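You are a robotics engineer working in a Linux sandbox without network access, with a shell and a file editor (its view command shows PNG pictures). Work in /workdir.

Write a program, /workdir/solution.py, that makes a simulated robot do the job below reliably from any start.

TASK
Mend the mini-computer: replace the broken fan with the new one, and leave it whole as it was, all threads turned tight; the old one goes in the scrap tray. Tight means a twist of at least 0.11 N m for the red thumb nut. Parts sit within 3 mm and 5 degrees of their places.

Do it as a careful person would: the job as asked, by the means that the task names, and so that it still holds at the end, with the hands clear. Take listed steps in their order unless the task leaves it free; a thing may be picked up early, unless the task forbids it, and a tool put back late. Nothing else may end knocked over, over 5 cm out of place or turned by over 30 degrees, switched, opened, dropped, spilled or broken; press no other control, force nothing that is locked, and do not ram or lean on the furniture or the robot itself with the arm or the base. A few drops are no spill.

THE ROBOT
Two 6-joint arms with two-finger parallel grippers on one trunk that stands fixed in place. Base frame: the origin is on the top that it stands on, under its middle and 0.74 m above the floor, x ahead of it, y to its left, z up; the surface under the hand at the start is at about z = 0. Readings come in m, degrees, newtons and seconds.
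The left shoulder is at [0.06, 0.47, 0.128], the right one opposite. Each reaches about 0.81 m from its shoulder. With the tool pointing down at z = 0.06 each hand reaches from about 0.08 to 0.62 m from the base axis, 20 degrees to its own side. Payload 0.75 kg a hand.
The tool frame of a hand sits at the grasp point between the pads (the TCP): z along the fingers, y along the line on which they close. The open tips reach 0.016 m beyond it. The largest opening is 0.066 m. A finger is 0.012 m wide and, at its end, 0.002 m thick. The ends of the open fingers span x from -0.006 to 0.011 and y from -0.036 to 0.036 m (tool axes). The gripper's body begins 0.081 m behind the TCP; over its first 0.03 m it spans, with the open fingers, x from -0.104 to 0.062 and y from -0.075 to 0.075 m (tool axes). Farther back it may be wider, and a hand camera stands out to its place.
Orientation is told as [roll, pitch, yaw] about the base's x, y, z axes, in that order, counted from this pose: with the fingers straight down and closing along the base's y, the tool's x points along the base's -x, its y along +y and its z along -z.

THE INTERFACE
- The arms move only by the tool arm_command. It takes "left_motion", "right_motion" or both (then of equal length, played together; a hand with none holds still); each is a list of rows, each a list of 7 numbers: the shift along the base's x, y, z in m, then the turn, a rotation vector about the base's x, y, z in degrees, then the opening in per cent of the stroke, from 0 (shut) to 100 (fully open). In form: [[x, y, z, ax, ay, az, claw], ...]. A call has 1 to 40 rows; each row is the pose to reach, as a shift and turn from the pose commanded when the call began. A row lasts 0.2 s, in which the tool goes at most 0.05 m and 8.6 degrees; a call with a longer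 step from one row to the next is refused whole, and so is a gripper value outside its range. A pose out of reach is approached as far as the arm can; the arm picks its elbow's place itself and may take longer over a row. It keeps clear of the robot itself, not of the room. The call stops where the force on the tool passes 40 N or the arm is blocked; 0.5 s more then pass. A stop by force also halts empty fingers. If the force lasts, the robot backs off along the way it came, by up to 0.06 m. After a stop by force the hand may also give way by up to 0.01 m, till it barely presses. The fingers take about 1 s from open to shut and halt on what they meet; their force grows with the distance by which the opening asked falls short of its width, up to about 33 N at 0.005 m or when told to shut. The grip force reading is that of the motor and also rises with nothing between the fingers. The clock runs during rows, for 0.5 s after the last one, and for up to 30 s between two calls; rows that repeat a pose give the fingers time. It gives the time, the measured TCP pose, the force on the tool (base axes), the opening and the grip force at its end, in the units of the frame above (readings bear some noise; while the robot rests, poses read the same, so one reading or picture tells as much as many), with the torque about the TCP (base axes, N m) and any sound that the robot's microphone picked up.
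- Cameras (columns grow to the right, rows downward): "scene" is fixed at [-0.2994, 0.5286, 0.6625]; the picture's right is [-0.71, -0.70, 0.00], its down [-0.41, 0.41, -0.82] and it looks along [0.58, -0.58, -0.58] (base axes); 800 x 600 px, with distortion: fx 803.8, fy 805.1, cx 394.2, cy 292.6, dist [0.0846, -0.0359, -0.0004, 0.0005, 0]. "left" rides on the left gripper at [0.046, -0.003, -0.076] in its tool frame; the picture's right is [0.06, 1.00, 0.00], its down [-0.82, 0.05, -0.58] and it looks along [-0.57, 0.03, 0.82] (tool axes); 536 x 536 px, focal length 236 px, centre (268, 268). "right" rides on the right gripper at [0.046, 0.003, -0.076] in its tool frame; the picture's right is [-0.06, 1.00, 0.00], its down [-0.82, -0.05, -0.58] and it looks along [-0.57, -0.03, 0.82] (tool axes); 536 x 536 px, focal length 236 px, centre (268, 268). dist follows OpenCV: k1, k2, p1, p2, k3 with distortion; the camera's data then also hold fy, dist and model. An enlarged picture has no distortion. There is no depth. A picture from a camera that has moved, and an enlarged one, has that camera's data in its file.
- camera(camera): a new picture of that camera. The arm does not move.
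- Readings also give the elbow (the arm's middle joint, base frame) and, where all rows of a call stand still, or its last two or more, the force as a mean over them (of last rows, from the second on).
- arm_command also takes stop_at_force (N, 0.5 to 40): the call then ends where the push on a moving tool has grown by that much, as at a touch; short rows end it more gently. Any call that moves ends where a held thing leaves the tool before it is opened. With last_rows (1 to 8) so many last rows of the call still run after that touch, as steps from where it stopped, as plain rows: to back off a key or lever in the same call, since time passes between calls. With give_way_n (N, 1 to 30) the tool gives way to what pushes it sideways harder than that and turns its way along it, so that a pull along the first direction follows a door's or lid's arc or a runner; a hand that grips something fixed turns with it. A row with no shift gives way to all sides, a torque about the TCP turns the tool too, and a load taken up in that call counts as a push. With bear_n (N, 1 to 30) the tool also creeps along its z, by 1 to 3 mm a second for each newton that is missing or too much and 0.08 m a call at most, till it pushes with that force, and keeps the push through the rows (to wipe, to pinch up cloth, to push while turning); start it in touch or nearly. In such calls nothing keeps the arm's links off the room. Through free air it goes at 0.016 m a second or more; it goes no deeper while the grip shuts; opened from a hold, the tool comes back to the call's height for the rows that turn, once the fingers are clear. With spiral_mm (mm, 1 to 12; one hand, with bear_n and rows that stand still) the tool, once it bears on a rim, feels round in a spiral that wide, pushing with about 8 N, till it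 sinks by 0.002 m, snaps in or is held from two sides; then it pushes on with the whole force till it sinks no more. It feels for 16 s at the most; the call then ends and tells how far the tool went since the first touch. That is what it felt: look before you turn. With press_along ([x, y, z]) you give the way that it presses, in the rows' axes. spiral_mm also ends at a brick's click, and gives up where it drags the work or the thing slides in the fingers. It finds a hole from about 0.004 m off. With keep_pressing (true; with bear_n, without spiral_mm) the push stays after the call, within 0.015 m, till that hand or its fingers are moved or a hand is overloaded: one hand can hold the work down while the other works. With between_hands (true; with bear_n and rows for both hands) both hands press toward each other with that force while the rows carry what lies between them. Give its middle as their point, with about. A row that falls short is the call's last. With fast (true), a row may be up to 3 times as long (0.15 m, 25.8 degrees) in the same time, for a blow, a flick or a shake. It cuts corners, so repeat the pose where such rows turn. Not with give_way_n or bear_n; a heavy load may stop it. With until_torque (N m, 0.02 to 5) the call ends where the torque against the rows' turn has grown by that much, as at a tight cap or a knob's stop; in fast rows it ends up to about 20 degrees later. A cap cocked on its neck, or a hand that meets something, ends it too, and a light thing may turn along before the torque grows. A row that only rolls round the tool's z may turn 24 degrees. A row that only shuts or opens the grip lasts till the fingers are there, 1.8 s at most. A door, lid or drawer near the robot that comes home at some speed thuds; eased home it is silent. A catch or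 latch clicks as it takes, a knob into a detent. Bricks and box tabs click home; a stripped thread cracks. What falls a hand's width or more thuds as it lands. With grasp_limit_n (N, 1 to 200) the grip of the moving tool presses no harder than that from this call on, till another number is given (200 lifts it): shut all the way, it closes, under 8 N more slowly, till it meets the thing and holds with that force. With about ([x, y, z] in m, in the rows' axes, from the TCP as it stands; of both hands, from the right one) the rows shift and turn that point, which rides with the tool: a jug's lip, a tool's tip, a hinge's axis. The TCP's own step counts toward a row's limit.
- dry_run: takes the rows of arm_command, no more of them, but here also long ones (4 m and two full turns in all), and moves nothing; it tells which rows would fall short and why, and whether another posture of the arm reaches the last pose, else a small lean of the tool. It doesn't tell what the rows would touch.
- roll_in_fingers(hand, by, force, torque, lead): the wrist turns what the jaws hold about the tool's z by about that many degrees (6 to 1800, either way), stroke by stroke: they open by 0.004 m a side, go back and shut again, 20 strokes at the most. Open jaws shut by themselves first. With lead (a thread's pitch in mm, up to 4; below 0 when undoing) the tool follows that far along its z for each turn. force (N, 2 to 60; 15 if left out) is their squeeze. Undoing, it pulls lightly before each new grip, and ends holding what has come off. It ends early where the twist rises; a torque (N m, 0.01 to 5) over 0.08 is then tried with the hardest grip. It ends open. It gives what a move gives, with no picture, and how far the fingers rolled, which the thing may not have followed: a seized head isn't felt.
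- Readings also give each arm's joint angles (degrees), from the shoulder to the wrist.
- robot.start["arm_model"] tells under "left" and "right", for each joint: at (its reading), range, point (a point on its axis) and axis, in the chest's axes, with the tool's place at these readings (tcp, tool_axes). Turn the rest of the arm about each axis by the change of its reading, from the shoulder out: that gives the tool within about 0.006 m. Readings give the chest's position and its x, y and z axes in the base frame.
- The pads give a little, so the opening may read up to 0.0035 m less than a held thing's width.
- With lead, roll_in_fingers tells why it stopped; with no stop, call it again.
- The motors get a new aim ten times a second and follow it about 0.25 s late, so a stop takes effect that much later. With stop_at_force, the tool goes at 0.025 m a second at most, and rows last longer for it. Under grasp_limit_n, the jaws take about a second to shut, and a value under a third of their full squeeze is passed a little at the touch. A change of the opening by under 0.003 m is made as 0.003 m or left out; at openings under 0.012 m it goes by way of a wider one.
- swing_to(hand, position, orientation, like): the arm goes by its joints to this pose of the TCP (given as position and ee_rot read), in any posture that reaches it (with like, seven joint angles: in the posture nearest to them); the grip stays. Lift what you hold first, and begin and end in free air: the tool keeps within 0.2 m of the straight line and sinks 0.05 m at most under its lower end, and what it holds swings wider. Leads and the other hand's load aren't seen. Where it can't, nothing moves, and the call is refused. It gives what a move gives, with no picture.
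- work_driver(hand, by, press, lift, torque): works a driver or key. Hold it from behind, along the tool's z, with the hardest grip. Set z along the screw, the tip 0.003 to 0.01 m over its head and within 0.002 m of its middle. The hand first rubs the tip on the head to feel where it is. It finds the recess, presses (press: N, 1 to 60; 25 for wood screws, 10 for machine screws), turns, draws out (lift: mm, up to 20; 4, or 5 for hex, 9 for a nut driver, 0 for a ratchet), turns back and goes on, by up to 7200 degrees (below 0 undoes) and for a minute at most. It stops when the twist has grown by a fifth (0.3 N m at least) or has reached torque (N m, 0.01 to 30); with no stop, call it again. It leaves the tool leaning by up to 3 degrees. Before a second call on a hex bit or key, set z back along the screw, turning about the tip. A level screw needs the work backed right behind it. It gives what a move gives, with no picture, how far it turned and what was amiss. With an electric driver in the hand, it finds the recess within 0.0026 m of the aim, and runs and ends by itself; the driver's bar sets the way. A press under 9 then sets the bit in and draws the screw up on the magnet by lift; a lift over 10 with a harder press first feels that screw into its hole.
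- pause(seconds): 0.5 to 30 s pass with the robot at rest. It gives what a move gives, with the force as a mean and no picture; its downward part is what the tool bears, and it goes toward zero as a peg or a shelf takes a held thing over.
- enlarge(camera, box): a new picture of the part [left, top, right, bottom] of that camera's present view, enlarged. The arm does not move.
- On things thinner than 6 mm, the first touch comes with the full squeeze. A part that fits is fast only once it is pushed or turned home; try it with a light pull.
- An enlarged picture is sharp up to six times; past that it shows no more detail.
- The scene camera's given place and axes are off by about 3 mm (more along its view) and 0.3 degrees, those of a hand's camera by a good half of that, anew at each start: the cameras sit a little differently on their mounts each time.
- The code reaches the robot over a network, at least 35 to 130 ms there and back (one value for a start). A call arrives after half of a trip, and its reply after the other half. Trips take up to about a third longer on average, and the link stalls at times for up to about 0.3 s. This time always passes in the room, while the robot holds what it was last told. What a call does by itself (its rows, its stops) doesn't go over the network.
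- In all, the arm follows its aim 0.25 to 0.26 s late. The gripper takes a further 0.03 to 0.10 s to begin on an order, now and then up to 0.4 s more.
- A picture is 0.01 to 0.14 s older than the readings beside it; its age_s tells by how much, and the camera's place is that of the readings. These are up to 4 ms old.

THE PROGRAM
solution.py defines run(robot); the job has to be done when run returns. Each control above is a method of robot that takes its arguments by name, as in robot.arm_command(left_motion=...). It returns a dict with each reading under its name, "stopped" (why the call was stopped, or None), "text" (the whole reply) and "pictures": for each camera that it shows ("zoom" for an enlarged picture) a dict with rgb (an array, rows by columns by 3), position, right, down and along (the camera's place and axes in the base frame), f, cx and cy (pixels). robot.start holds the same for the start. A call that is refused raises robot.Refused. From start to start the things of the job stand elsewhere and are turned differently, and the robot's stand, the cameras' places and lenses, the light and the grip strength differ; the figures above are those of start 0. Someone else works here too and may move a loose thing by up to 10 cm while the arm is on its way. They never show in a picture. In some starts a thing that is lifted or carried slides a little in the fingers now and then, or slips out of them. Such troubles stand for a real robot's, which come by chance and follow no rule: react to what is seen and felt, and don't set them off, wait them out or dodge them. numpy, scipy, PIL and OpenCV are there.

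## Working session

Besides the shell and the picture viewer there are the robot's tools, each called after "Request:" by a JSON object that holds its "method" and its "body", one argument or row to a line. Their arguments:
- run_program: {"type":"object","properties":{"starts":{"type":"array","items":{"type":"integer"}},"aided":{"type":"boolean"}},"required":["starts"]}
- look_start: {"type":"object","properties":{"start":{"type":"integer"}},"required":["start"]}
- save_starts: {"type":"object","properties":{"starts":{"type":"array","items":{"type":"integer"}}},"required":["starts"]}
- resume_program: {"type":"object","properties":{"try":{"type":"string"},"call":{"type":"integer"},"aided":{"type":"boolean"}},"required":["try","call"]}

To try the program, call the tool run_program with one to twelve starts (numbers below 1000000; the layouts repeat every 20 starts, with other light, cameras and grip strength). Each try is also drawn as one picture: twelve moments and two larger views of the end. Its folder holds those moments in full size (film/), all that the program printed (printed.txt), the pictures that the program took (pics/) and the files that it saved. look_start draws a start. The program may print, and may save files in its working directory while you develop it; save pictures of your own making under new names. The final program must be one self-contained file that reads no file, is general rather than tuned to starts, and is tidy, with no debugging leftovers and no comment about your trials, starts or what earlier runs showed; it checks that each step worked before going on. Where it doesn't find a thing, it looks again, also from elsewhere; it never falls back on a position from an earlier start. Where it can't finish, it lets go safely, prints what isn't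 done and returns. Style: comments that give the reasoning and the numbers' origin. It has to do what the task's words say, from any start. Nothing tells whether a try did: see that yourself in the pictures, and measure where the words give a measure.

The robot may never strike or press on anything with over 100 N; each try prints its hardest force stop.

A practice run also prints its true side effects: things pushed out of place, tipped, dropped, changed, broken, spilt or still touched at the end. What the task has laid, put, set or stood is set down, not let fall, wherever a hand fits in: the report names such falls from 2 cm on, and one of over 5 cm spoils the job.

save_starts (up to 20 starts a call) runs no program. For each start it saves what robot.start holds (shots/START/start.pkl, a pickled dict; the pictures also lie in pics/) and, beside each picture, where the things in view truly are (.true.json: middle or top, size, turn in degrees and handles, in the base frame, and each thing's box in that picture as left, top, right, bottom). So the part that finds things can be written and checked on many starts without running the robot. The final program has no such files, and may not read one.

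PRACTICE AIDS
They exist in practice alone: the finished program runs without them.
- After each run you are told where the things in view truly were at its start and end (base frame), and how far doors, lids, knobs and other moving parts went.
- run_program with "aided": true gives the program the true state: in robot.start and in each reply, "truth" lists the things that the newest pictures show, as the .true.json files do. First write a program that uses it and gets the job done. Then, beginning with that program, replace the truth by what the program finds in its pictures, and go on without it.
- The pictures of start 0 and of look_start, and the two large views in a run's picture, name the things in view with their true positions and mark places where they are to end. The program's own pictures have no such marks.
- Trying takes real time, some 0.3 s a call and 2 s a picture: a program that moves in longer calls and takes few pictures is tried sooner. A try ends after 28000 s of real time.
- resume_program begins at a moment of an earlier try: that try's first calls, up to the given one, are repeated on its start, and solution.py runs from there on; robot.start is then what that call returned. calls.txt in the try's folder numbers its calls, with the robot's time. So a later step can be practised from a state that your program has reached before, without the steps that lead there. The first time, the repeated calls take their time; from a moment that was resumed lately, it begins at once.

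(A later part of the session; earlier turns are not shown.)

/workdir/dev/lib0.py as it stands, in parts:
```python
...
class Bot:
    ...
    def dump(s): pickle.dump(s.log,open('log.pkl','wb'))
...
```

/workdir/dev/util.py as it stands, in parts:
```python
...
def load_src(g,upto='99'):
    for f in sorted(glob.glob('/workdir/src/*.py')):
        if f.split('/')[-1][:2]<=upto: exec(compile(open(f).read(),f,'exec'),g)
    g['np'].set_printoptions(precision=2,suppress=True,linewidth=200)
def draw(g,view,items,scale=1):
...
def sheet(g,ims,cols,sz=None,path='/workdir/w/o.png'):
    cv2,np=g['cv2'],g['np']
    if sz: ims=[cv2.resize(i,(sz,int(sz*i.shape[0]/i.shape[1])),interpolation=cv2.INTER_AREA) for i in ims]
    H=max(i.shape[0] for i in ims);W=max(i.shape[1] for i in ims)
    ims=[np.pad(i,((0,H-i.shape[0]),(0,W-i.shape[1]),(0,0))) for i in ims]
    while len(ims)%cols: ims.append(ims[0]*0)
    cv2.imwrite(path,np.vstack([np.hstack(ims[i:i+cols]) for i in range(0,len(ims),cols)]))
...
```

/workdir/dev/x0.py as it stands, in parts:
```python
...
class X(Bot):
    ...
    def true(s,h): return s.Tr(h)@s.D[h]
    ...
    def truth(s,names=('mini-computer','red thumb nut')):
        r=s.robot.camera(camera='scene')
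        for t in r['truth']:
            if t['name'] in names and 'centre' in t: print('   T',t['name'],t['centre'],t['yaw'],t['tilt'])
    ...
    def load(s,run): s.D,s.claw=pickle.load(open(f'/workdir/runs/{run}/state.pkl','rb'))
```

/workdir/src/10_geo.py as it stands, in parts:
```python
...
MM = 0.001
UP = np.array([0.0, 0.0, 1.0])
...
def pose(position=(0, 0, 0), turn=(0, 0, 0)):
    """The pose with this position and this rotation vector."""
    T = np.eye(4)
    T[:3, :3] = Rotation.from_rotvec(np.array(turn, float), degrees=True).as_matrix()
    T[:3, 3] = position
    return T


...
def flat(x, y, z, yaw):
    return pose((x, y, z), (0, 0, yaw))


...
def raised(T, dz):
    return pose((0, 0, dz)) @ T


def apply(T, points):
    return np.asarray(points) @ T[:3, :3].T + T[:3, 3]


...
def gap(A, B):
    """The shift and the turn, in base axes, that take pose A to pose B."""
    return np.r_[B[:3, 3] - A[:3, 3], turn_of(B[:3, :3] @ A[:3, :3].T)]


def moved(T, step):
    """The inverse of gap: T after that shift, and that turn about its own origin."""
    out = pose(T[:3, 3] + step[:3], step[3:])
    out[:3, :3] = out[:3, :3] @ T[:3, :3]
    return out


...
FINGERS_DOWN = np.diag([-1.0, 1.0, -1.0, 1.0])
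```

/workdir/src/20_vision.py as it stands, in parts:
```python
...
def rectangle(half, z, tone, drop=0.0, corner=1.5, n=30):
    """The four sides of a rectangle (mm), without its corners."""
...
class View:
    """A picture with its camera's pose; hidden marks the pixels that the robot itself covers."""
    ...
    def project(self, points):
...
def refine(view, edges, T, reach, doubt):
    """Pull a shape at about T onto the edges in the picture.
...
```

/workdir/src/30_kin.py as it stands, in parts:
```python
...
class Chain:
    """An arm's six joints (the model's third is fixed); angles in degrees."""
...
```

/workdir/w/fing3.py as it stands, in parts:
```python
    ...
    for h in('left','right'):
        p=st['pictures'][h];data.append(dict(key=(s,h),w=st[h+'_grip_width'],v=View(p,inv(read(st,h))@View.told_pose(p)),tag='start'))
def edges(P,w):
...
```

```bash
cd /workdir; cat > w/fr4.py <<'EOF'
import sys;sys.path.insert(0,'dev')
from util import *
load_src(globals(),'30')
for s in(1,):
    log,am=pickle.load(open(f'runs/012_start{s}/mv.pkl','rb'))
    P=log[0][1];rad=np.r_[P[:2,3]-[.06,.47],0];rad/=norm(rad);tan=np.cross(UP,rad);B=np.array([rad,tan,UP])
    loc=lambda T:np.r_[B@gap(P,T)[:3]*1e3]
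    for i in range(6,64):
        e=log[i];print(i,e[0],loc(e[1]).round(1),loc(e[3]).round(1),e[4],(B@e[5]).round(1))
EOF
python w/fr4.py
```

```text
6 tan [-0.   0.5  0. ] [-3.7  3.8 -0.8] [55.3 14.  88.7 -0.5 77.9 55.3] [-3.8 -0.2 -1.3]
7 tan [-0.  1.  0.] [-3.7  3.8 -0.8] [55.3 14.  88.7 -0.5 77.9 55.3] [-2.7 -0.1 -0.6]
8 tan [-0.   1.5  0. ] [-3.7  3.8 -0.8] [55.3 14.  88.7 -0.5 77.9 55.3] [0.1 0.4 0.7]
9 tan [-0.  2.  0.] [-3.7  3.8 -0.9] [55.3 14.  88.7 -0.5 78.  55.3] [0.5 1.2 0.3]
10 tan [-0.   2.5  0. ] [-3.8  3.8 -0.9] [55.3 14.  88.7 -0.5 78.  55.3] [-2.1 -0.2  0.7]
11 tan [-0.  3.  0.] [-3.8  3.8 -0.9] [55.3 14.  88.7 -0.5 78.  55.3] [-1.1  0.3 -1.1]
12 tan [-0.   3.5  0. ] [-3.7  4.7 -1. ] [55.2 14.  88.7 -0.5 78.  55.1] [-0.3 -0.2  0.5]
13 tan [-0.  4.  0.] [-3.9  5.8 -1. ] [55.  14.  88.7 -0.6 78.  55. ] [0.  0.  0.5]
14 tan [-0.   4.5  0. ] [-3.9  5.8 -1.1] [55.  14.  88.7 -0.6 78.  55. ] [-0.7  0.  -0.2]
15 tan [-0.  5.  0.] [-3.9  5.8 -1.1] [55.  14.  88.7 -0.6 78.  55. ] [ 1.1 -1.1  1.6]
16 tan [-0.   5.5  0. ] [-3.8  6.7 -1. ] [54.9 14.  88.7 -0.6 78.  54.9] [ 0.7 -0.1  1.1]
17 tan [-0.  6.  0.] [-3.9  6.8 -1. ] [54.9 14.  88.7 -0.6 78.  54.9] [-0.6  0.8  0.1]
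18 tan [-0.   6.5  0. ] [-3.9  6.8 -1.1] [54.9 14.  88.8 -0.6 78.  54.9] [0.1 0.  0.5]
19 tan [-0.  7.  0.] [-3.9  7.2 -1.1] [54.8 14.  88.8 -0.6 78.  54.8] [-2.6  1.4 -0.7]
20 tan [-0.   6.5  0. ] [-3.8  7.2 -1.1] [54.8 14.  88.7 -0.6 78.  54.8] [ 0.  -0.5  0. ]
21 tan [-0.  6.  0.] [-3.9  7.3 -1.1] [54.8 14.  88.7 -0.6 78.  54.8] [-0.4 -0.4 -0.2]
22 tan [-0.   5.5  0. ] [-3.9  7.3 -1.1] [54.8 14.  88.7 -0.6 78.  54.8] [-0.6  0.4 -0.5]
23 tan [-0.  5.  0.] [-3.9  7.3 -1.1] [54.8 14.  88.7 -0.6 78.  54.8] [1.1 0.4 1. ]
24 tan [-0.   4.5  0. ] [-3.9  7.3 -1.2] [54.8 14.  88.7 -0.6 78.  54.8] [-0.5 -0.7  0.1]
25 tan [-0.  4.  0.] [-3.9  6.9 -1.2] [54.9 14.  88.7 -0.6 78.  54.9] [-0.4  0.5  0.2]
26 tan [-0.   3.5  0. ] [-3.9  6.8 -1.2] [54.9 14.  88.7 -0.6 78.  54.9] [-1.2  0.1 -0.6]
27 tan [-0.  3.  0.] [-3.9  6.4 -1.2] [55.  14.  88.7 -0.6 78.  54.9] [ 0.5 -0.2  0.5]
28 tan [-0.   2.5  0. ] [-3.7  6.4 -1.3] [55.  14.  88.7 -0.6 77.9 54.9] [2.  0.1 2.2]
29 tan [-0.  2.  0.] [-3.7  6.1 -1.3] [55.  14.  88.8 -0.6 77.9 55. ] [ 2.1 -0.1  0.9]
30 tan [-0.   1.5  0. ] [-3.7  5.7 -1.6] [55.1 14.  88.8 -0.6 77.9 55. ] [2.9 0.7 1.1]
31 tan [-0.  1.  0.] [-4.   4.4 -1.7] [55.2 14.  88.8 -0.6 77.9 55.2] [ 1.6 -0.1  0.3]
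32 tan [-0.   0.5  0. ] [-4.   4.4 -1.7] [55.2 14.  88.8 -0.6 77.9 55.2] [ 2.  -0.3  1. ]
33 tan [0. 0. 0.] [-3.9  3.5 -1.5] [55.4 14.  88.8 -0.6 77.9 55.3] [-0.6 -0.   0.7]
34 rad [ 0.7 -0.   0. ] [-3.9  3.5 -1.5] [55.4 14.  88.8 -0.6 77.9 55.3] [-0.5  0.5  0.1]
35 rad [ 1.4 -0.   0. ] [-3.9  3.5 -1.5] [55.4 14.  88.8 -0.6 77.9 55.3] [-2.  -0.1 -0.8]
36 rad [ 2.1 -0.   0. ] [-3.8  3.5 -1.5] [55.4 14.  88.8 -0.6 77.9 55.3] [-2.6 -1.3 -1.1]
37 rad [ 2.8 -0.   0. ] [-3.8  3.5 -1.4] [55.4 14.  88.8 -0.6 77.9 55.3] [-2.2 -0.2  0.3]
38 rad [ 3.5 -0.   0. ] [-3.7  3.5 -1.4] [55.4 14.  88.8 -0.6 77.9 55.3] [-1.9 -0.  -0.3]
39 rad [ 4.2 -0.   0. ] [-3.7  3.5 -1.4] [55.4 14.1 88.7 -0.6 77.9 55.3] [-1.   0.5 -0.8]
40 rad [ 4.9 -0.   0. ] [-3.6  3.4 -1.3] [55.4 14.1 88.7 -0.6 77.9 55.3] [-2.3 -0.4  0.2]
41 rad [ 5.6 -0.   0. ] [-3.6  3.4 -1.3] [55.4 14.1 88.7 -0.6 77.9 55.3] [-3.   0.8 -1.4]
42 rad [ 6.3 -0.   0. ] [-3.5  3.4 -1.3] [55.4 14.1 88.7 -0.6 77.9 55.3] [-1.1  0.7  0.5]
43 rad [ 7. -0.  0.] [-3.5  3.4 -1.3] [55.4 14.1 88.7 -0.6 77.9 55.3] [-2.2  0.1 -1.2]
44 rad [ 7.7 -0.   0. ] [-3.5  3.4 -1.3] [55.4 14.1 88.7 -0.6 77.9 55.3] [-0.9  0.   0.7]
45 rad [ 8.4 -0.   0. ] [-3.4  3.3 -1.3] [55.4 14.1 88.7 -0.6 77.9 55.3] [-0.8 -1.2 -0.7]
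46 rad [ 9.1 -0.   0. ] [-3.4  3.3 -1.2] [55.4 14.1 88.7 -0.6 77.9 55.3] [-1.9 -0.1  0.7]
47 rad [ 9.8 -0.   0. ] [-3.4  3.3 -1.2] [55.4 14.1 88.7 -0.6 77.9 55.3] [-1.7 -0.3 -0.1]
48 rad [ 9.1 -0.   0. ] [-3.3  3.3 -1.4] [55.4 14.1 88.7 -0.6 77.9 55.4] [0.6 0.4 0.2]
49 rad [ 8.4 -0.   0. ] [-3.3  3.3 -1.4] [55.4 14.1 88.7 -0.6 77.9 55.4] [0.6 0.  0.1]
50 rad [ 7.7 -0.   0. ] [-3.4  3.2 -1.5] [55.4 14.1 88.7 -0.6 77.9 55.4] [ 3.2 -0.1  0.8]
51 rad [ 7. -0.  0.] [-4.6  3.2 -2.8] [55.4 14.1 89.  -0.6 77.9 55.4] [4.5 0.4 2. ]
52 rad [ 6.3 -0.   0. ] [-4.9  3.1 -3.1] [55.4 14.1 89.  -0.6 77.9 55.4] [5.1 0.2 0.6]
53 rad [ 5.6 -0.   0. ] [-5.8  3.2 -3.9] [55.4 14.1 89.2 -0.6 77.9 55.4] [ 4.7 -0.1  0.7]
54 rad [ 4.9 -0.   0. ] [-7.1  3.3 -5.4] [55.4 14.  89.5 -0.6 77.9 55.4] [5.8 0.4 0.3]
55 rad [ 4.2 -0.   0. ] [-7.1  3.3 -5.4] [55.4 14.  89.5 -0.6 77.8 55.4] [6.8 0.4 0.4]
56 rad [ 3.5 -0.   0. ] [-7.8  3.2 -6.3] [55.4 14.  89.7 -0.6 77.8 55.4] [6.9 0.1 1.3]
57 rad [ 2.8 -0.   0. ] [-8.8  3.1 -6.8] [55.4 14.  90.  -0.6 77.7 55.4] [ 7.8 -0.  -0.8]
58 rad [ 2.1 -0.   0. ] [-9.5  2.9 -6.7] [55.4 13.8 90.1 -0.6 77.7 55.4] [7.4 0.2 1.2]
59 rad [ 1.4 -0.   0. ] [-9.6  3.  -6.6] [55.4 13.8 90.2 -0.6 77.7 55.4] [ 7.2 -0.5  0.8]
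60 rad [ 0.7 -0.   0. ] [-10.1   3.2  -7.3] [55.4 13.7 90.4 -0.6 77.5 55.4] [7.4 0.3 0. ]
61 rad [0. 0. 0.] [-10.7   3.1  -6.8] [55.4 13.5 90.6 -0.6 77.5 55.4] [8.1 0.6 0.1]
62 z [ 0.   0.  -1.5] [-11.6   2.9  -7.6] [55.4 13.4 90.9 -0.6 77.3 55.4] [ 6.9 -0.   0.7]
63 z [ 0.  0. -3.] [-11.8   3.   -8.3] [55.4 13.4 91.  -0.6 77.1 55.4] [ 7.  -0.7  0.2]
```

```bash
cd /workdir; cat src/10_geo.py src/30_kin.py > solution.py; cat >> solution.py <<'EOF'
import pickle
np.set_printoptions(precision=2,suppress=True,linewidth=200)
def read(r,h): 
    T=pose(r[h+'_position']);T[:3,:3]=Rotation.from_euler('xyz',r[h+'_ee_rot'],degrees=True).as_matrix();return T@FINGERS_DOWN
def run(robot):
    h='left';ch=Chain(robot.start['arm_model'][h],np.array(robot.start['chest position']))
    S=dict(C=read(robot.start,h),q=ch.at.copy())
    P=flat(.3,.12,.14,0)@FINGERS_DOWN
    rad=np.r_[P[:2,3]-[.06,.47],0];rad/=norm(rad);tan=np.cross(UP,rad);B=np.array([rad,tan,UP])
    loc=lambda T:np.r_[B@gap(P,T)[:3]*1e3].round(1)
    def show(tag,r):
        print(tag,loc(S['C']),loc(read(r,h)),(B@r[h+'_ft_force']).round(1),r['stopped'],[l for l in r['text'].split('\n') if not l.startswith(('left','right','chest','time','truth'))])
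    def send(tag,Ts,**k):
        r=robot.arm_command(left_motion=[[*map(float,gap(S['C'],T)),100] for T in Ts],**k);S['C']=Ts[-1];show(tag,r)
    def line(tag,G,step=.03,hold=0):
        g=gap(S['C'],G);n=int(max(1,np.ceil(norm(g[:3])/step),np.ceil(norm(g[3:])/8)))
        send(tag,[moved(S['C'],g*i/n) for i in range(1,n+1)]+[G]*hold)
    line('go',P)
    for i in range(8): line('zero',P)
    for d in(.0007,.002):
        for s in(1,-1):
            for i in range(10 if d<.001 else 6): line('rad',pose(s*d*rad)@S['C'])
    for k in range(2):
        r=robot.swing_to(hand=h,position=[.3,.12,.14],orientation=[0,0,0]);S['C']=P;show('swing',r)
        line('zero',P)
    for d in(.01,0,-.01,0,.02,0,.005,0): line('rad',pose(d*rad)@P)
    print(robot.dry_run(left_motion=[[0,0,0,0,0,0,100]])['text'])
    print(robot.dry_run(left_motion=[[.6,0,0,0,0,0,100]])['text'])
EOF
```

```text
(no output)
```

Request:
{"method": "run_program", "body": {
  "starts": [1],
  "aided": true
}}

```text
start 1: the program crashed; ended at 34 s after 42 calls; force stops 0; side effects: none; picture: runs/013_start1/film.png
truly, at the start (base frame, m): mini-computer middle [0.319, 0.28, 0.027], turned -56.0 degrees; air duct middle [0.319, 0.28, 0.041], turned -56.0 degrees; computer lid middle [0.319, 0.28, 0.051], turned -56.0 degrees; new fan middle [0.293, 0.008, 0.006], turned -80.0 degrees; red thumb nut middle [0.238, 0.296, 0.052], turned -56.0 degrees; red thumb nut middle [0.399, 0.265, 0.052], turned -56.0 degrees; broken fan middle [0.319, 0.28, 0.03], turned -56.0 degrees; scrap tray top [0.413, 0.046, 0.004], turned -47.0 degrees; hard drive middle [0.355, -0.134, 0.058], turned -90.0 degrees; hard drive middle [0.355, -0.178, 0.058], turned -90.0 degrees; scrap tray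 middle [0.413, 0.046, 0.013], turned -47.0 degrees; controller card middle [0.261, -0.2, 0.037], turned -90.0 degrees; hard drive middle [0.355, -0.222, 0.058], turned -90.0 degrees; server fan middle [0.455, -0.153, 0.048], turned -90.0 degrees; drive holder middle [0.368, -0.2, 0.012], turned -90.0 degrees; hard drive middle [0.355, -0.266, 0.058], turned -90.0 degrees
truly, at the end (base frame, m): mini-computer middle [0.319, 0.28, 0.027], turned -56.0 degrees; air duct middle [0.319, 0.28, 0.041], turned -56.0 degrees; computer lid middle [0.319, 0.28, 0.051], turned -56.0 degrees; new fan middle [0.293, 0.008, 0.006], turned -80.0 degrees; red thumb nut middle [0.238, 0.296, 0.052], turned -56.0 degrees; broken fan middle [0.319, 0.28, 0.03], turned -56.0 degrees; scrap tray top [0.413, 0.046, 0.004], turned -47.0 degrees; scrap tray middle [0.413, 0.046, 0.013], turned -47.0 degrees; hard drive middle [0.355, -0.134, 0.058], turned -90.0 degrees; hard drive middle [0.355, -0.178, 0.058], turned -90.0 degrees; controller card middle [0.261, -0.2, 0.037], turned -90.0 degrees; hard drive middle [0.355, -0.222, 0.058], turned -90.0 degrees; server fan middle [0.455, -0.153, 0.048], turned -90.0 degrees; drive holder middle [0.368, -0.2, 0.012], turned -90.0 degrees; hard drive middle [0.355, -0.266, 0.058], turned -90.0 degrees; dust screen middle [0.455, -0.247, 0.056], turned -90.0 degrees
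] [-3.5  3.7 -0.8] [-4.5  0.2 -0.6] None []
rad [ 2.1 -0.   0. ] [-3.5  3.7 -0.8] [-3.9  0.7  0. ] None []
rad [ 2.8 -0.   0. ] [-3.2  3.6 -0.8] [-3.7  0.7 -0.4] None []
rad [ 3.5 -0.   0. ] [-3.1  3.6 -0.8] [-4.7  1.1 -0.3] None []
rad [ 4.2 -0.   0. ] [-3.1  3.6 -0.8] [-3.5  0.2 -0.8] None []
rad [ 4.9 -0.   0. ] [-3.   3.5 -0.8] [-3.6  0.4 -0.1] None []
rad [ 5.6 -0.   0. ] [-3.   3.6 -0.8] [-3.3  0.8  0.2] None []
rad [ 6.3 -0.   0. ] [-3.   3.6 -0.8] [-2.9  0.8  0.1] None []
rad [ 7. -0.  0.] [-2.9  3.6 -0.8] [-2.7 -0.4 -0.3] None []
rad [ 6.3 -0.   0. ] [-2.9  3.6 -0.8] [-3.   0.1 -0.5] None []
rad [ 5.6 -0.   0. ] [-2.9  3.6 -0.8] [ 1.1 -0.5  0.2] None []
rad [ 4.9 -0.   0. ] [-3.   3.5 -0.9] [ 1.6 -0.2  0.4] None []
rad [ 4.2 -0.   0. ] [-4.5  3.5 -2.3] [ 2.9 -0.3  1.6] None []
rad [ 3.5 -0.   0. ] [-4.9  3.3 -2.9] [4.4 0.4 0.6] None []
rad [ 2.8 -0.   0. ] [-5.7  3.3 -3.7] [4.7 0.2 1.4] None []
rad [ 2.1 -0.   0. ] [-7.   3.4 -5.4] [ 5.9 -0.5  0.9] None []
rad [ 1.4 -0.   0. ] [-7.6  3.3 -6. ] [ 5.1 -0.2  0.6] None []
rad [ 0.7 -0.   0. ] [-8.2  3.4 -6.8] [6.5 0.6 0.6] None []
rad [0. 0. 0.] [-8.6  3.1 -7.6] [ 6.8 -0.1 -0.2] None []
rad [ 2. -0.  0.] [-8.6  3.1 -7.5] [ 1.2 -0.8 -1.6] None []
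rad [ 4. -0.  0.] [-8.   3.3 -6.7] [-1.6 -0.2 -1.1] None []
rad [ 6. -0.  0.] [-5.5  3.4 -3.2] [-3.   0.4 -2.7] None []
rad [ 8. -0.  0.] [-3.6  3.3 -1.2] [-5.5  0.1 -1.6] None []
rad [10. -0.  0.] [-3.5  3.2 -1.2] [-4.8 -0.3 -0.6] None []
rad [12. -0.  0.] [-3.4  3.3 -1.1] [-4.4 -0.7 -0.5] None []
rad [10. -0.  0.] [-3.3  3.3 -1.1] [1.3 1.2 1.3] None []
rad [ 8. -0.  0.] [-4.5  3.1 -2.1] [ 4.3 -0.4  0.6] None []
rad [ 6. -0.  0.] [-7.8  3.2 -6. ] [7.2 0.2 0.9] None []
rad [ 4. -0.  0.] [-9.1  3.1 -7.5] [ 6.9 -0.2 -0.3] None []
rad [ 2. -0.  0.] [-10.7   3.1  -7.1] [6.5 0.8 0.4] None []
rad [0. 0. 0.] [-13.1   3.2  -6.9] [ 6.4 -0.2  1.2] None []
Traceback (most recent call last):
  File "solution.py", line 150, in run
    r=robot.swing_to(hand=h,position=[.3,.12,.14],orientation=[0,0,0]);S['C']=P;show('swing',r)
Refused: it found no way there; nothing moved
```

```bash
cd /workdir; cat runs/013_start1/printed.txt | cut -c1-260
```

```text
go [0. 0. 0.] [-4.4  3.4 -1.1] [-6.3 -0.  -0.2] None []
zero [0. 0. 0.] [-4.1  3.8 -1. ] [-5.8 -0.1 -1.1] None []
zero [0. 0. 0.] [-4.   3.9 -0.9] [-5.3  0.7 -1.2] None []
zero [0. 0. 0.] [-3.9  3.8 -0.9] [-4.7  0.1 -1.4] None []
zero [0. 0. 0.] [-3.9  3.8 -0.9] [-5.   0.1 -0.3] None []
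zero [0. 0. 0.] [-3.8  3.8 -0.8] [-4.7  0.4 -1.8] None []
zero [0. 0. 0.] [-3.7  3.8 -0.8] [-3.8 -0.2 -1.3] None []
zero [0. 0. 0.] [-3.7  3.8 -0.8] [-3.4 -0.1 -0.6] None []
zero [0. 0. 0.] [-3.6  3.7 -0.8] [-3.4 -0.1  0.5] None []
rad [ 0.7 -0.   0. ] [-3.6  3.7 -0.8] [-4.1  1.3 -2.1] None []
rad [ 1.4 -0.   0. ] [-3.5  3.7 -0.8] [-4.5  0.2 -0.6] None []
rad [ 2.1 -0.   0. ] [-3.5  3.7 -0.8] [-3.9  0.7  0. ] None []
rad [ 2.8 -0.   0. ] [-3.2  3.6 -0.8] [-3.7  0.7 -0.4] None []
rad [ 3.5 -0.   0. ] [-3.1  3.6 -0.8] [-4.7  1.1 -0.3] None []
rad [ 4.2 -0.   0. ] [-3.1  3.6 -0.8] [-3.5  0.2 -0.8] None []
rad [ 4.9 -0.   0. ] [-3.   3.5 -0.8] [-3.6  0.4 -0.1] None []
rad [ 5.6 -0.   0. ] [-3.   3.6 -0.8] [-3.3  0.8  0.2] None []
rad [ 6.3 -0.   0. ] [-3.   3.6 -0.8] [-2.9  0.8  0.1] None []
rad [ 7. -0.  0.] [-2.9  3.6 -0.8] [-2.7 -0.4 -0.3] None []
rad [ 6.3 -0.   0. ] [-2.9  3.6 -0.8] [-3.   0.1 -0.5] None []
rad [ 5.6 -0.   0. ] [-2.9  3.6 -0.8] [ 1.1 -0.5  0.2] None []
rad [ 4.9 -0.   0. ] [-3.   3.5 -0.9] [ 1.6 -0.2  0.4] None []
rad [ 4.2 -0.   0. ] [-4.5  3.5 -2.3] [ 2.9 -0.3  1.6] None []
rad [ 3.5 -0.   0. ] [-4.9  3.3 -2.9] [4.4 0.4 0.6] None []
rad [ 2.8 -0.   0. ] [-5.7  3.3 -3.7] [4.7 0.2 1.4] None []
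rad [ 2.1 -0.   0. ] [-7.   3.4 -5.4] [ 5.9 -0.5  0.9] None []
rad [ 1.4 -0.   0. ] [-7.6  3.3 -6. ] [ 5.1 -0.2  0.6] None []
rad [ 0.7 -0.   0. ] [-8.2  3.4 -6.8] [6.5 0.6 0.6] None []
rad [0. 0. 0.] [-8.6  3.1 -7.6] [ 6.8 -0.1 -0.2] None []
rad [ 2. -0.  0.] [-8.6  3.1 -7.5] [ 1.2 -0.8 -1.6] None []
rad [ 4. -0.  0.] [-8.   3.3 -6.7] [-1.6 -0.2 -1.1] None []
rad [ 6. -0.  0.] [-5.5  3.4 -3.2] [-3.   0.4 -2.7] None []
rad [ 8. -0.  0.] [-3.6  3.3 -1.2] [-5.5  0.1 -1.6] None []
rad [10. -0.  0.] [-3.5  3.2 -1.2] [-4.8 -0.3 -0.6] None []
rad [12. -0.  0.] [-3.4  3.3 -1.1] [-4.4 -0.7 -0.5] None []
rad [10. -0.  0.] [-3.3  3.3 -1.1] [1.3 1.2 1.3] None []
rad [ 8. -0.  0.] [-4.5  3.1 -2.1] [ 4.3 -0.4  0.6] None []
rad [ 6. -0.  0.] [-7.8  3.2 -6. ] [7.2 0.2 0.9] None []
rad [ 4. -0.  0.] [-9.1  3.1 -7.5] [ 6.9 -0.2 -0.3] None []
rad [ 2. -0.  0.] [-10.7   3.1  -7.1] [6.5 0.8 0.4] None []
rad [0. 0. 0.] [-13.1   3.2  -6.9] [ 6.4 -0.2  1.2] None []
Traceback (most recent call last):
  File "solution.py", line 150, in run
    r=robot.swing_to(hand=h,position=[.3,.12,.14],orientation=[0,0,0]);S['C']=P;show('swing',r)
Refused: it found no way there; nothing moved
```

```bash
cd /workdir; cat > w/reach.py <<'EOF'
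import sys;sys.path.insert(0,'dev')
from util import *
load_src(globals(),'30')
names=set()
TR={}
for s in range(20):
    th={}
    for f in glob.glob(f'shots/{s}/pics/*.true.json'):
        for t in json.load(open(f))['things']:
            if 'centre' in t: th.setdefault(t['name'],t)
    names|=set(th);TR[s]=th
    st=pickle.load(open(f'shots/{s}/start.pkl','rb'))
    S=[np.array(st['arm_model'][h]['point'][0][:2]) for h in('left','right')]
    d=lambda p:'%3d/%3d'%tuple(norm(np.array(p[:2])-x)*1e3 for x in S)
    g=lambda n:th[n]['centre'] if n in th else [np.nan]*3
    c=th['mini-computer'];W=flat(*c['centre'][:2],0,c['yaw'])
    n=apply(W,[[.058,.058,0],[-.058,-.058,0]])
    try: print(s,c['centre'][:2],int(c['yaw']),'C',d(c['centre']),'N',d(n[0]),d(n[1]),'nutx %.2f'%n[:,0].max(),'F',g('new fan')[:2],d(g('new fan')),'T',g('scrap tray')[:2],d(g('scrap tray')),'L',g('repair leaflet')[:2],'D',g('drive holder')[:2],S[0])
    except Exception as e: print(s,'?',list(th))
print(names);pickle.dump(TR,open('w/truth.pkl','wb'))
EOF
python w/reach.py
```

```text
0 [0.187, 0.07] -62 C 419/554 N 471/555 379/566 nutx 0.27 F [0.384, 0.017] 556/584 T [0.27, -0.114] 620/413 L [0.59, 0.056] D [0.367, -0.3] [0.06 0.47]
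1 [0.319, 0.28] -56 C 321/793 N 396/809 249/786 nutx 0.40 F [0.293, 0.008] 517/531 T [0.413, 0.046] 551/625 L [nan, nan] D [0.368, -0.2] [0.06 0.47]
2 [0.345, 0.019] -68 C 533/565 N 602/582 468/561 nutx 0.42 F [0.312, -0.158] 676/401 T [0.156, -0.14] 617/343 L [0.568, -0.062] D [0.318, -0.4] [0.06 0.47]
3 [0.41, 0.174] -42 C 458/732 N 521/778 402/693 nutx 0.49 F [0.249, 0.113] 403/612 T [0.339, -0.113] 646/453 L [0.633, 0.028] D [0.368, -0.3] [0.06 0.47]
4 [0.191, -0.054] -111 C 540/436 N 621/378 459/500 nutx 0.22 F [0.296, -0.205] 715/354 T [0.38, -0.023] 587/549 L [nan, nan] D [0.367, -0.4] [0.06 0.47]
5 ? ['mini-computer', 'air duct', 'computer lid', 'new fan', 'red thumb nut', 'broken fan', 'server frame', 'vented panel', 'front panel', 'panel holder', 'server leaflet', 'hard drive', 'dust screen']
6 [0.33, 0.088] -100 C 467/619 N 549/584 385/663 nutx 0.38 F [0.222, -0.069] 562/432 T [0.377, -0.108] 659/481 L [nan, nan] D [0.368, -0.3] [0.06 0.47]
7 [0.392, 0.151] -82 C 460/704 N 541/696 379/721 nutx 0.46 F [0.22, 0.07] 430/563 T [0.286, -0.106] 618/428 L [0.65, 0.019] D [0.367, -0.3] [0.06 0.47]
8 [0.206, 0.099] -94 C 398/587 N 476/545 322/637 nutx 0.26 F [0.167, -0.115] 594/370 T [0.29, -0.205] 713/350 L [0.568, -0.074] D [0.317, -0.45] [0.06 0.47]
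9 [0.304, 0.112] -128 C 433/631 N 507/561 362/703 nutx 0.31 F [0.423, -0.15] 718/483 T [0.244, -0.204] 698/323 L [0.633, -0.075] D [0.367, -0.4] [0.06 0.47]
10 [0.264, 0.093] -174 C 428/598 N 466/521 404/676 nutx 0.32 F [0.17, -0.137] 616/350 T [0.363, -0.058] 608/511 L [0.613, 0.164] D [0.368, -0.3] [0.06 0.47]
11 [0.365, 0.049] -120 C 519/601 N 597/547 444/662 nutx 0.39 F [0.193, -0.065] 551/426 T [0.387, -0.151] 701/456 L [0.603, -0.002] D [0.367, -0.35] [0.06 0.47]
12 [0.322, 0.097] -102 C 455/624 N 537/585 373/671 nutx 0.37 F [0.158, 0.002] 478/482 T [0.329, -0.126] 653/436 L [0.569, 0.058] D [0.318, -0.3] [0.06 0.47]
13 [0.252, -0.011] -73 C 517/497 N 582/496 458/511 nutx 0.32 F [0.315, -0.155] 675/405 T [0.219, 0.189] 322/677 L [0.612, 0.053] D [0.367, -0.35] [0.06 0.47]
14 [0.25, 0.075] -23 C 438/577 N 451/634 440/526 nutx 0.33 F [0.147, -0.115] 591/365 T [0.305, -0.115] 634/431 L [nan, nan] D [0.368, -0.3] [0.06 0.47]
15 [0.312, 0.121] -177 C 430/642 N 454/565 420/720 nutx 0.37 F [0.287, -0.036] 554/489 T [0.449, -0.056] 654/568 L [nan, nan] D [0.367, -0.25] [0.06 0.47]
16 [0.338, 0.148] -51 C 425/677 N 488/707 369/656 nutx 0.42 F [0.137, -0.166] 640/313 T [0.332, -0.161] 687/411 L [0.602, -0.039] D [nan, nan] [0.06 0.47]
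17 [0.355, 0.061] -55 C 504/607 N 565/638 449/585 nutx 0.44 F [0.135, -0.068] 543/408 T [0.377, -0.146] 692/453 L [0.575, 0.09] D [0.317, -0.35] [0.06 0.47]
18 [0.374, -0.028] -27 C 588/542 N 614/609 574/478 nutx 0.45 F [0.203, -0.094] 581/402 T [0.362, -0.229] 761/386 L [nan, nan] D [0.368, -0.4] [0.06 0.47]
19 ? ['mini-computer', 'air duct', 'computer lid', 'new fan', 'red thumb nut', 'broken fan', 'server frame', 'hard drive', 'dust screen', 'front panel', 'vented panel', 'drive comb', 'server leaflet']
{'controller card', 'drive holder', 'vented panel', 'server leaflet', 'new fan', 'repair leaflet', 'front panel', 'server frame', 'air duct', 'computer lid', 'server fan', 'dust screen', 'red thumb nut', 'scrap tray', 'mini-computer', 'panel holder', 'hard drive', 'drive comb', 'broken fan'}
```

```bash
cd /workdir; cat >> dev/util.py <<'EOF'
def readpose(g,r,h):
    T=g['pose'](r[h+'_position']);T[:3,:3]=g['Rotation'].from_euler('xyz',r[h+'_ee_rot'],degrees=True).as_matrix();return T@g['FINGERS_DOWN']
def rectify(g,v,T,z,half,res,c=(0,0)):
    cv2,np=g['cv2'],g['np'];a=np.arange(-half,half+1e-6,res);X,Y=np.meshgrid(a+c[0],-a+c[1])
    uv=v.project(g['apply'](T,np.stack([X,Y,0*X+z],-1)*1e-3)).astype(np.float32)
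    return cv2.remap(v.data['rgb'][:,:,::-1].copy(),uv,None,cv2.INTER_CUBIC)
EOF
cat > w/t.py <<'EOF'
import sys;sys.path.insert(0,'dev')
from util import *
load_src(globals(),'30');G=globals()
log=pickle.load(open('runs/008_start0/log.pkl','rb'))
print([(i,e['tag'],e['cam'],e['box']) for i,e in enumerate(log)])
LID=rectangle(70,45,LIGHTER,drop=3,n=30)
W=flat(.188,.079,0,-63);ims=[]
for i in(1,2,3,4):
    e=log[i];v=View(e['pic'])
    if e['cam']=='scene':continue
    f=refine(v,LID,W,8*MM,[.01]*3+[3]*3);print(i,f.match,gap(W,f.pose)*[1e3,1e3,1e3,1,1,1])
    if i==2: T2=f.pose;v2=v
    if i==1:
        r=rectify(G,v,f.pose,59,32,.125);ims.append(r)
        p=r[230:280].mean((0,2));th=(p.max()+np.percentile(p,20))/2;k=np.where(np.diff((p>th)*1))[0];print(k*.125-32)
        T1=f.pose;
for i in(2,6):
    e=log[i];v=View(e['pic']);f=refine(v,LID,T1 if i==2 else raised(W,.03),8*MM,[.01]*3+[3]*3);print(f.match)
    if i==2:
        r=rectify(G,v,T1,59,32,.125);ims.append(r);p=r[230:280].mean((0,2));th=(p.max()+np.percentile(p,20))/2;k=np.where(np.diff((p>th)*1))[0];print(k*.125-32)
sheet(G,ims,3)
EOF
python w/t.py
```

```text
[(0, 'fix', 'left', None), (1, 'fix', 'left', None), (2, '', 'left', [118, 30, 418, 330]), (3, '', 'left', [118, 30, 418, 330]), (4, 'lidheld0', 'left', None), (5, 'lidheld1', 'left', None), (6, 'lidheld2', 'left', None), (7, 'lidtable', 'left', None), (8, 'open', 'left', None), (9, 'open', 'left', None), (10, '', 'left', [118, 30, 418, 330]), (11, '', 'scene', [280, 340, 480, 490]), (12, '', 'left', [118, 30, 418, 330]), (13, 'ductheld', 'left', [118, 30, 418, 330]), (14, 'ductheld', 'left', [118, 30, 418, 330]), (15, 'ductheld', 'left', None), (16, 'ducttable', 'left', [118, 30, 418, 330]), (17, 'open2', 'left', None), (18, 'open2', 'left', None), (19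, 'open2', 'left', [118, 30, 418, 330]), (20, '', 'scene', [310, 360, 430, 450])]
1 0.8083333333333333 [-2.48 -2.99 -1.18 -0.24  0.2  -2.07]
[-23.5  -21.62 -19.12 -17.12 -14.5  -12.5  -10.    -8.    -5.5   -3.62  -0.88   0.88   3.62   5.38   8.     9.88  12.5   14.38  16.88  18.88  21.25  23.5 ]
2 0.7037037037037037 [-2.45 -2.79 -1.2  -0.11  0.16 -2.05]
3 0.11764705882352941 [ 0.27 -0.54  2.14  0.03 -0.07 -0.01]
4 0.6862745098039216 [-2.25 -2.44 -1.17 -0.13  0.15 -2.16]
0.7037037037037037
[-23.5  -21.62 -19.12 -17.25 -14.5  -12.62 -10.    -8.12  -5.5   -3.62  -1.     0.75   3.5    5.25   8.     9.75  12.38  14.25  16.88  18.75  21.38  23.25]
0.696078431372549
```

View /workdir/w/o.png

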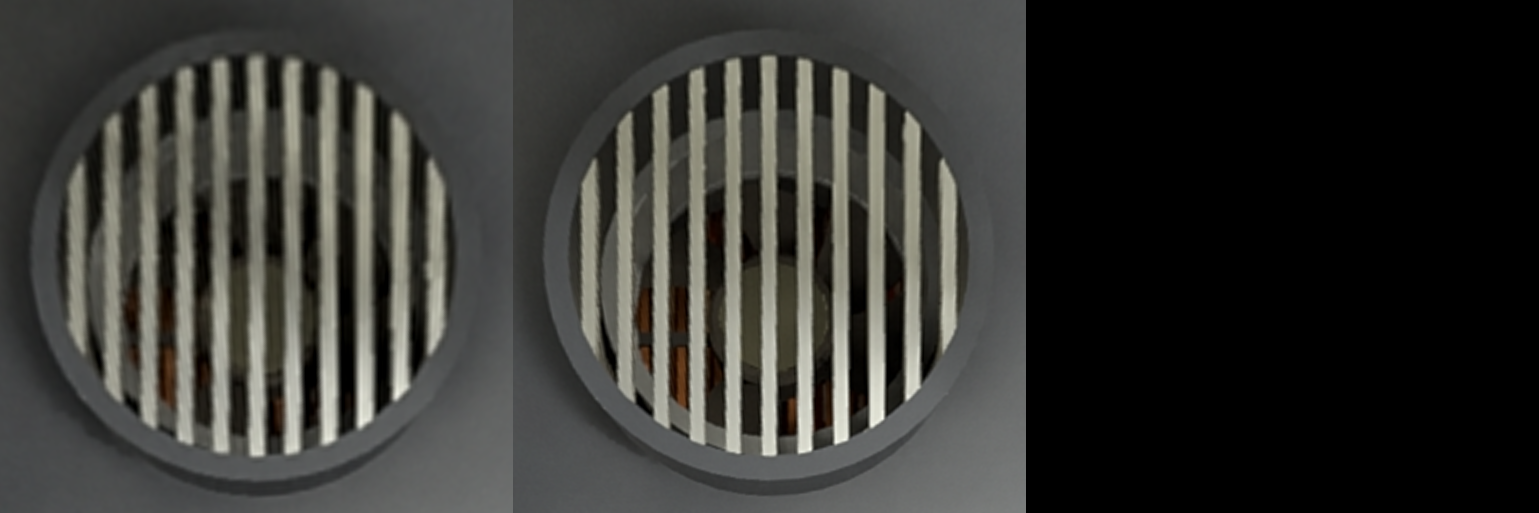

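```bash
cd /workdir; cat > w/t.py <<'EOF'
import sys;sys.path.insert(0,'dev')
from util import *
load_src(globals(),'30');G=globals()
ims=[]
for s in range(20):
    st=pickle.load(open(f'shots/{s}/start.pkl','rb'));p=st['pictures']['scene'];v=View(p)
    im=draw(G,v,[(rectangle((200,350),0,ANY,n=25),flat(.28,.08,0,0))]);cv2.putText(im,'%d %s'%(s,np.round(p['position'],2)),(5,40),0,1.2,(0,255,255),3);ims.append(im)
sheet(G,ims,5,380)
EOF
python w/t.py
```

```text
(no output)
```

View /workdir/w/o.png

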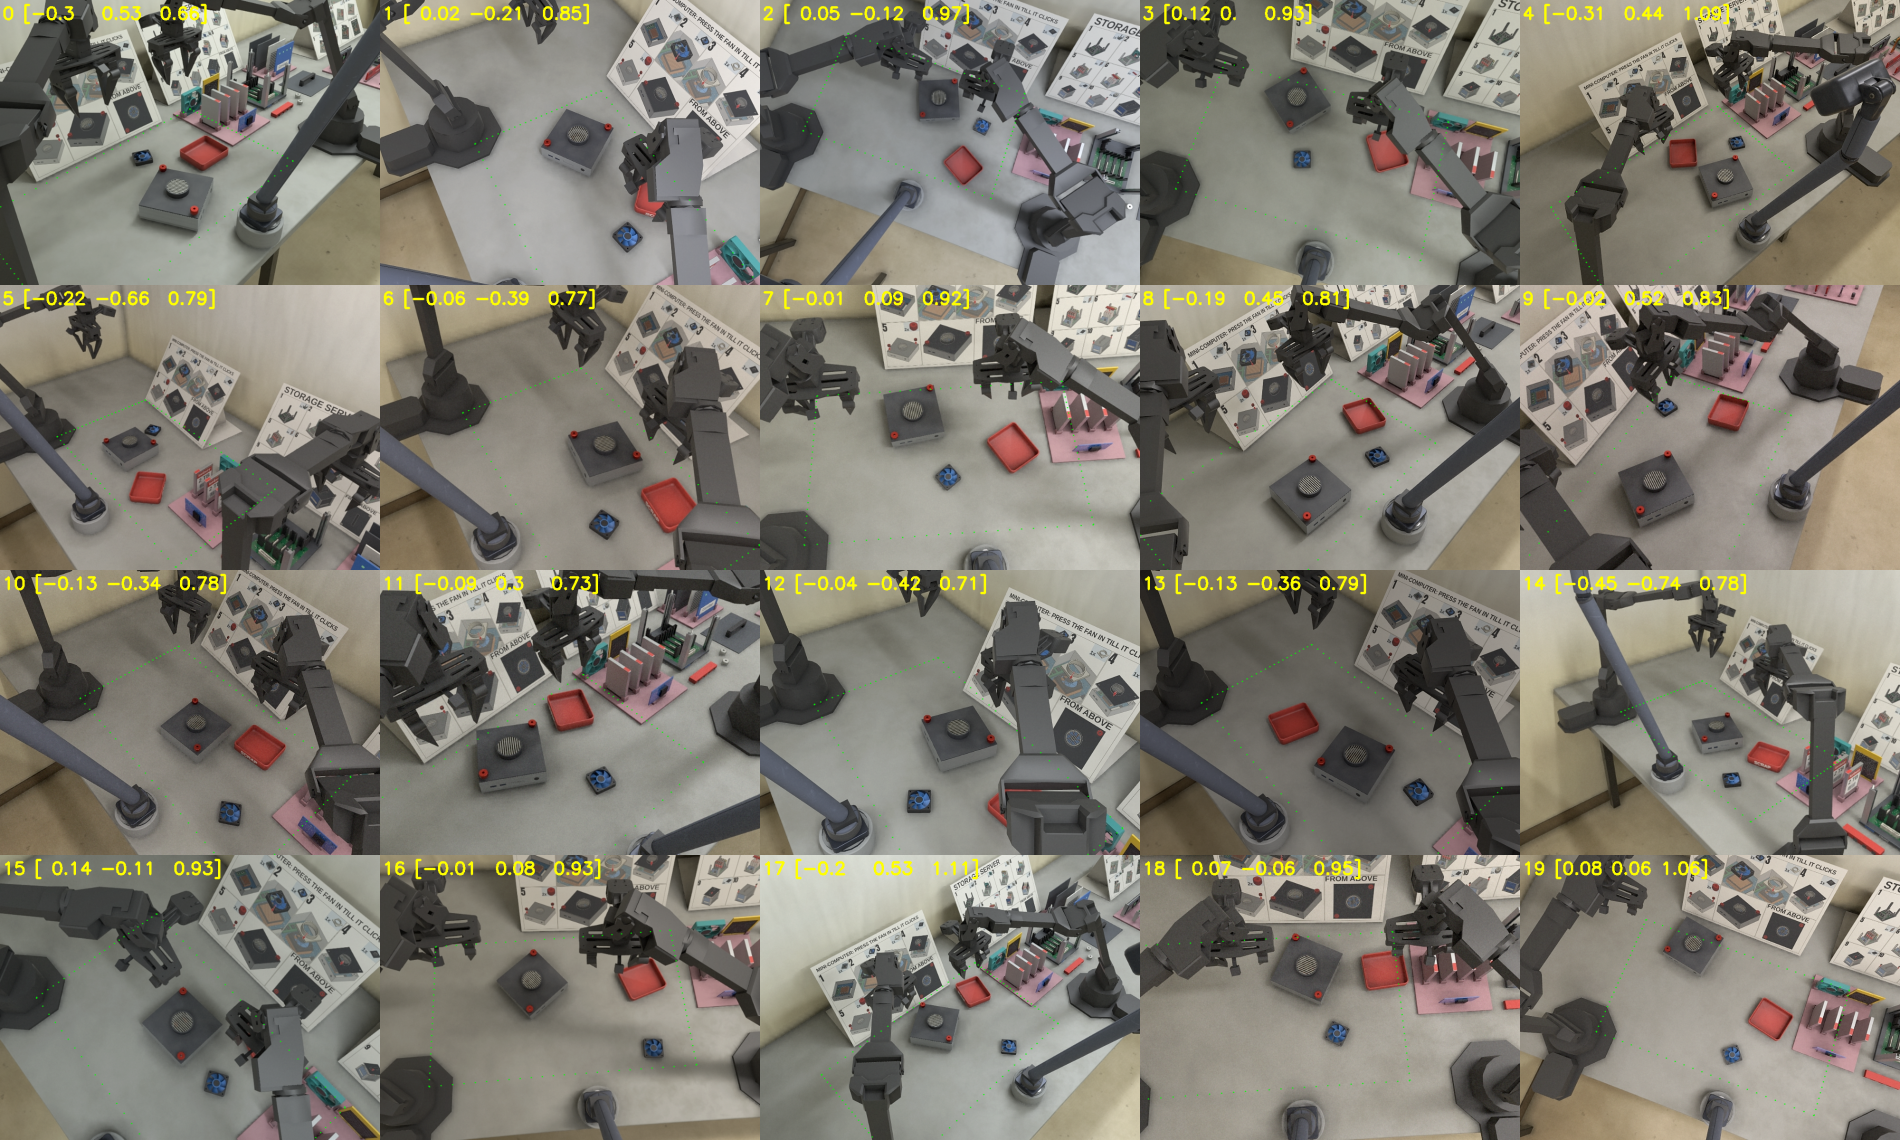

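```bash
cd /workdir; python - <<'EOF'
import pickle,cv2,numpy as np,sys
sys.path.insert(0,'dev')
from util import *
ims=[]
for run,idx in(('008',(17,19)),('010',None),('011',None)):
    log=pickle.load(open(f'runs/{run}_start0/log.pkl','rb'))
    for i,e in enumerate(log):
        if e['cam']=='scene' or (idx and i not in idx): continue
        im=e['pic']['rgb'][:,:,::-1].copy();cv2.putText(im,f'{run} {i} {e["tag"]}',(5,25),0,.8,(0,255,255),2);ims.append(im)
print(len(ims))
sheet(dict(cv2=cv2,np=np),ims[:20],5,380)
EOF
```

```text
23
```

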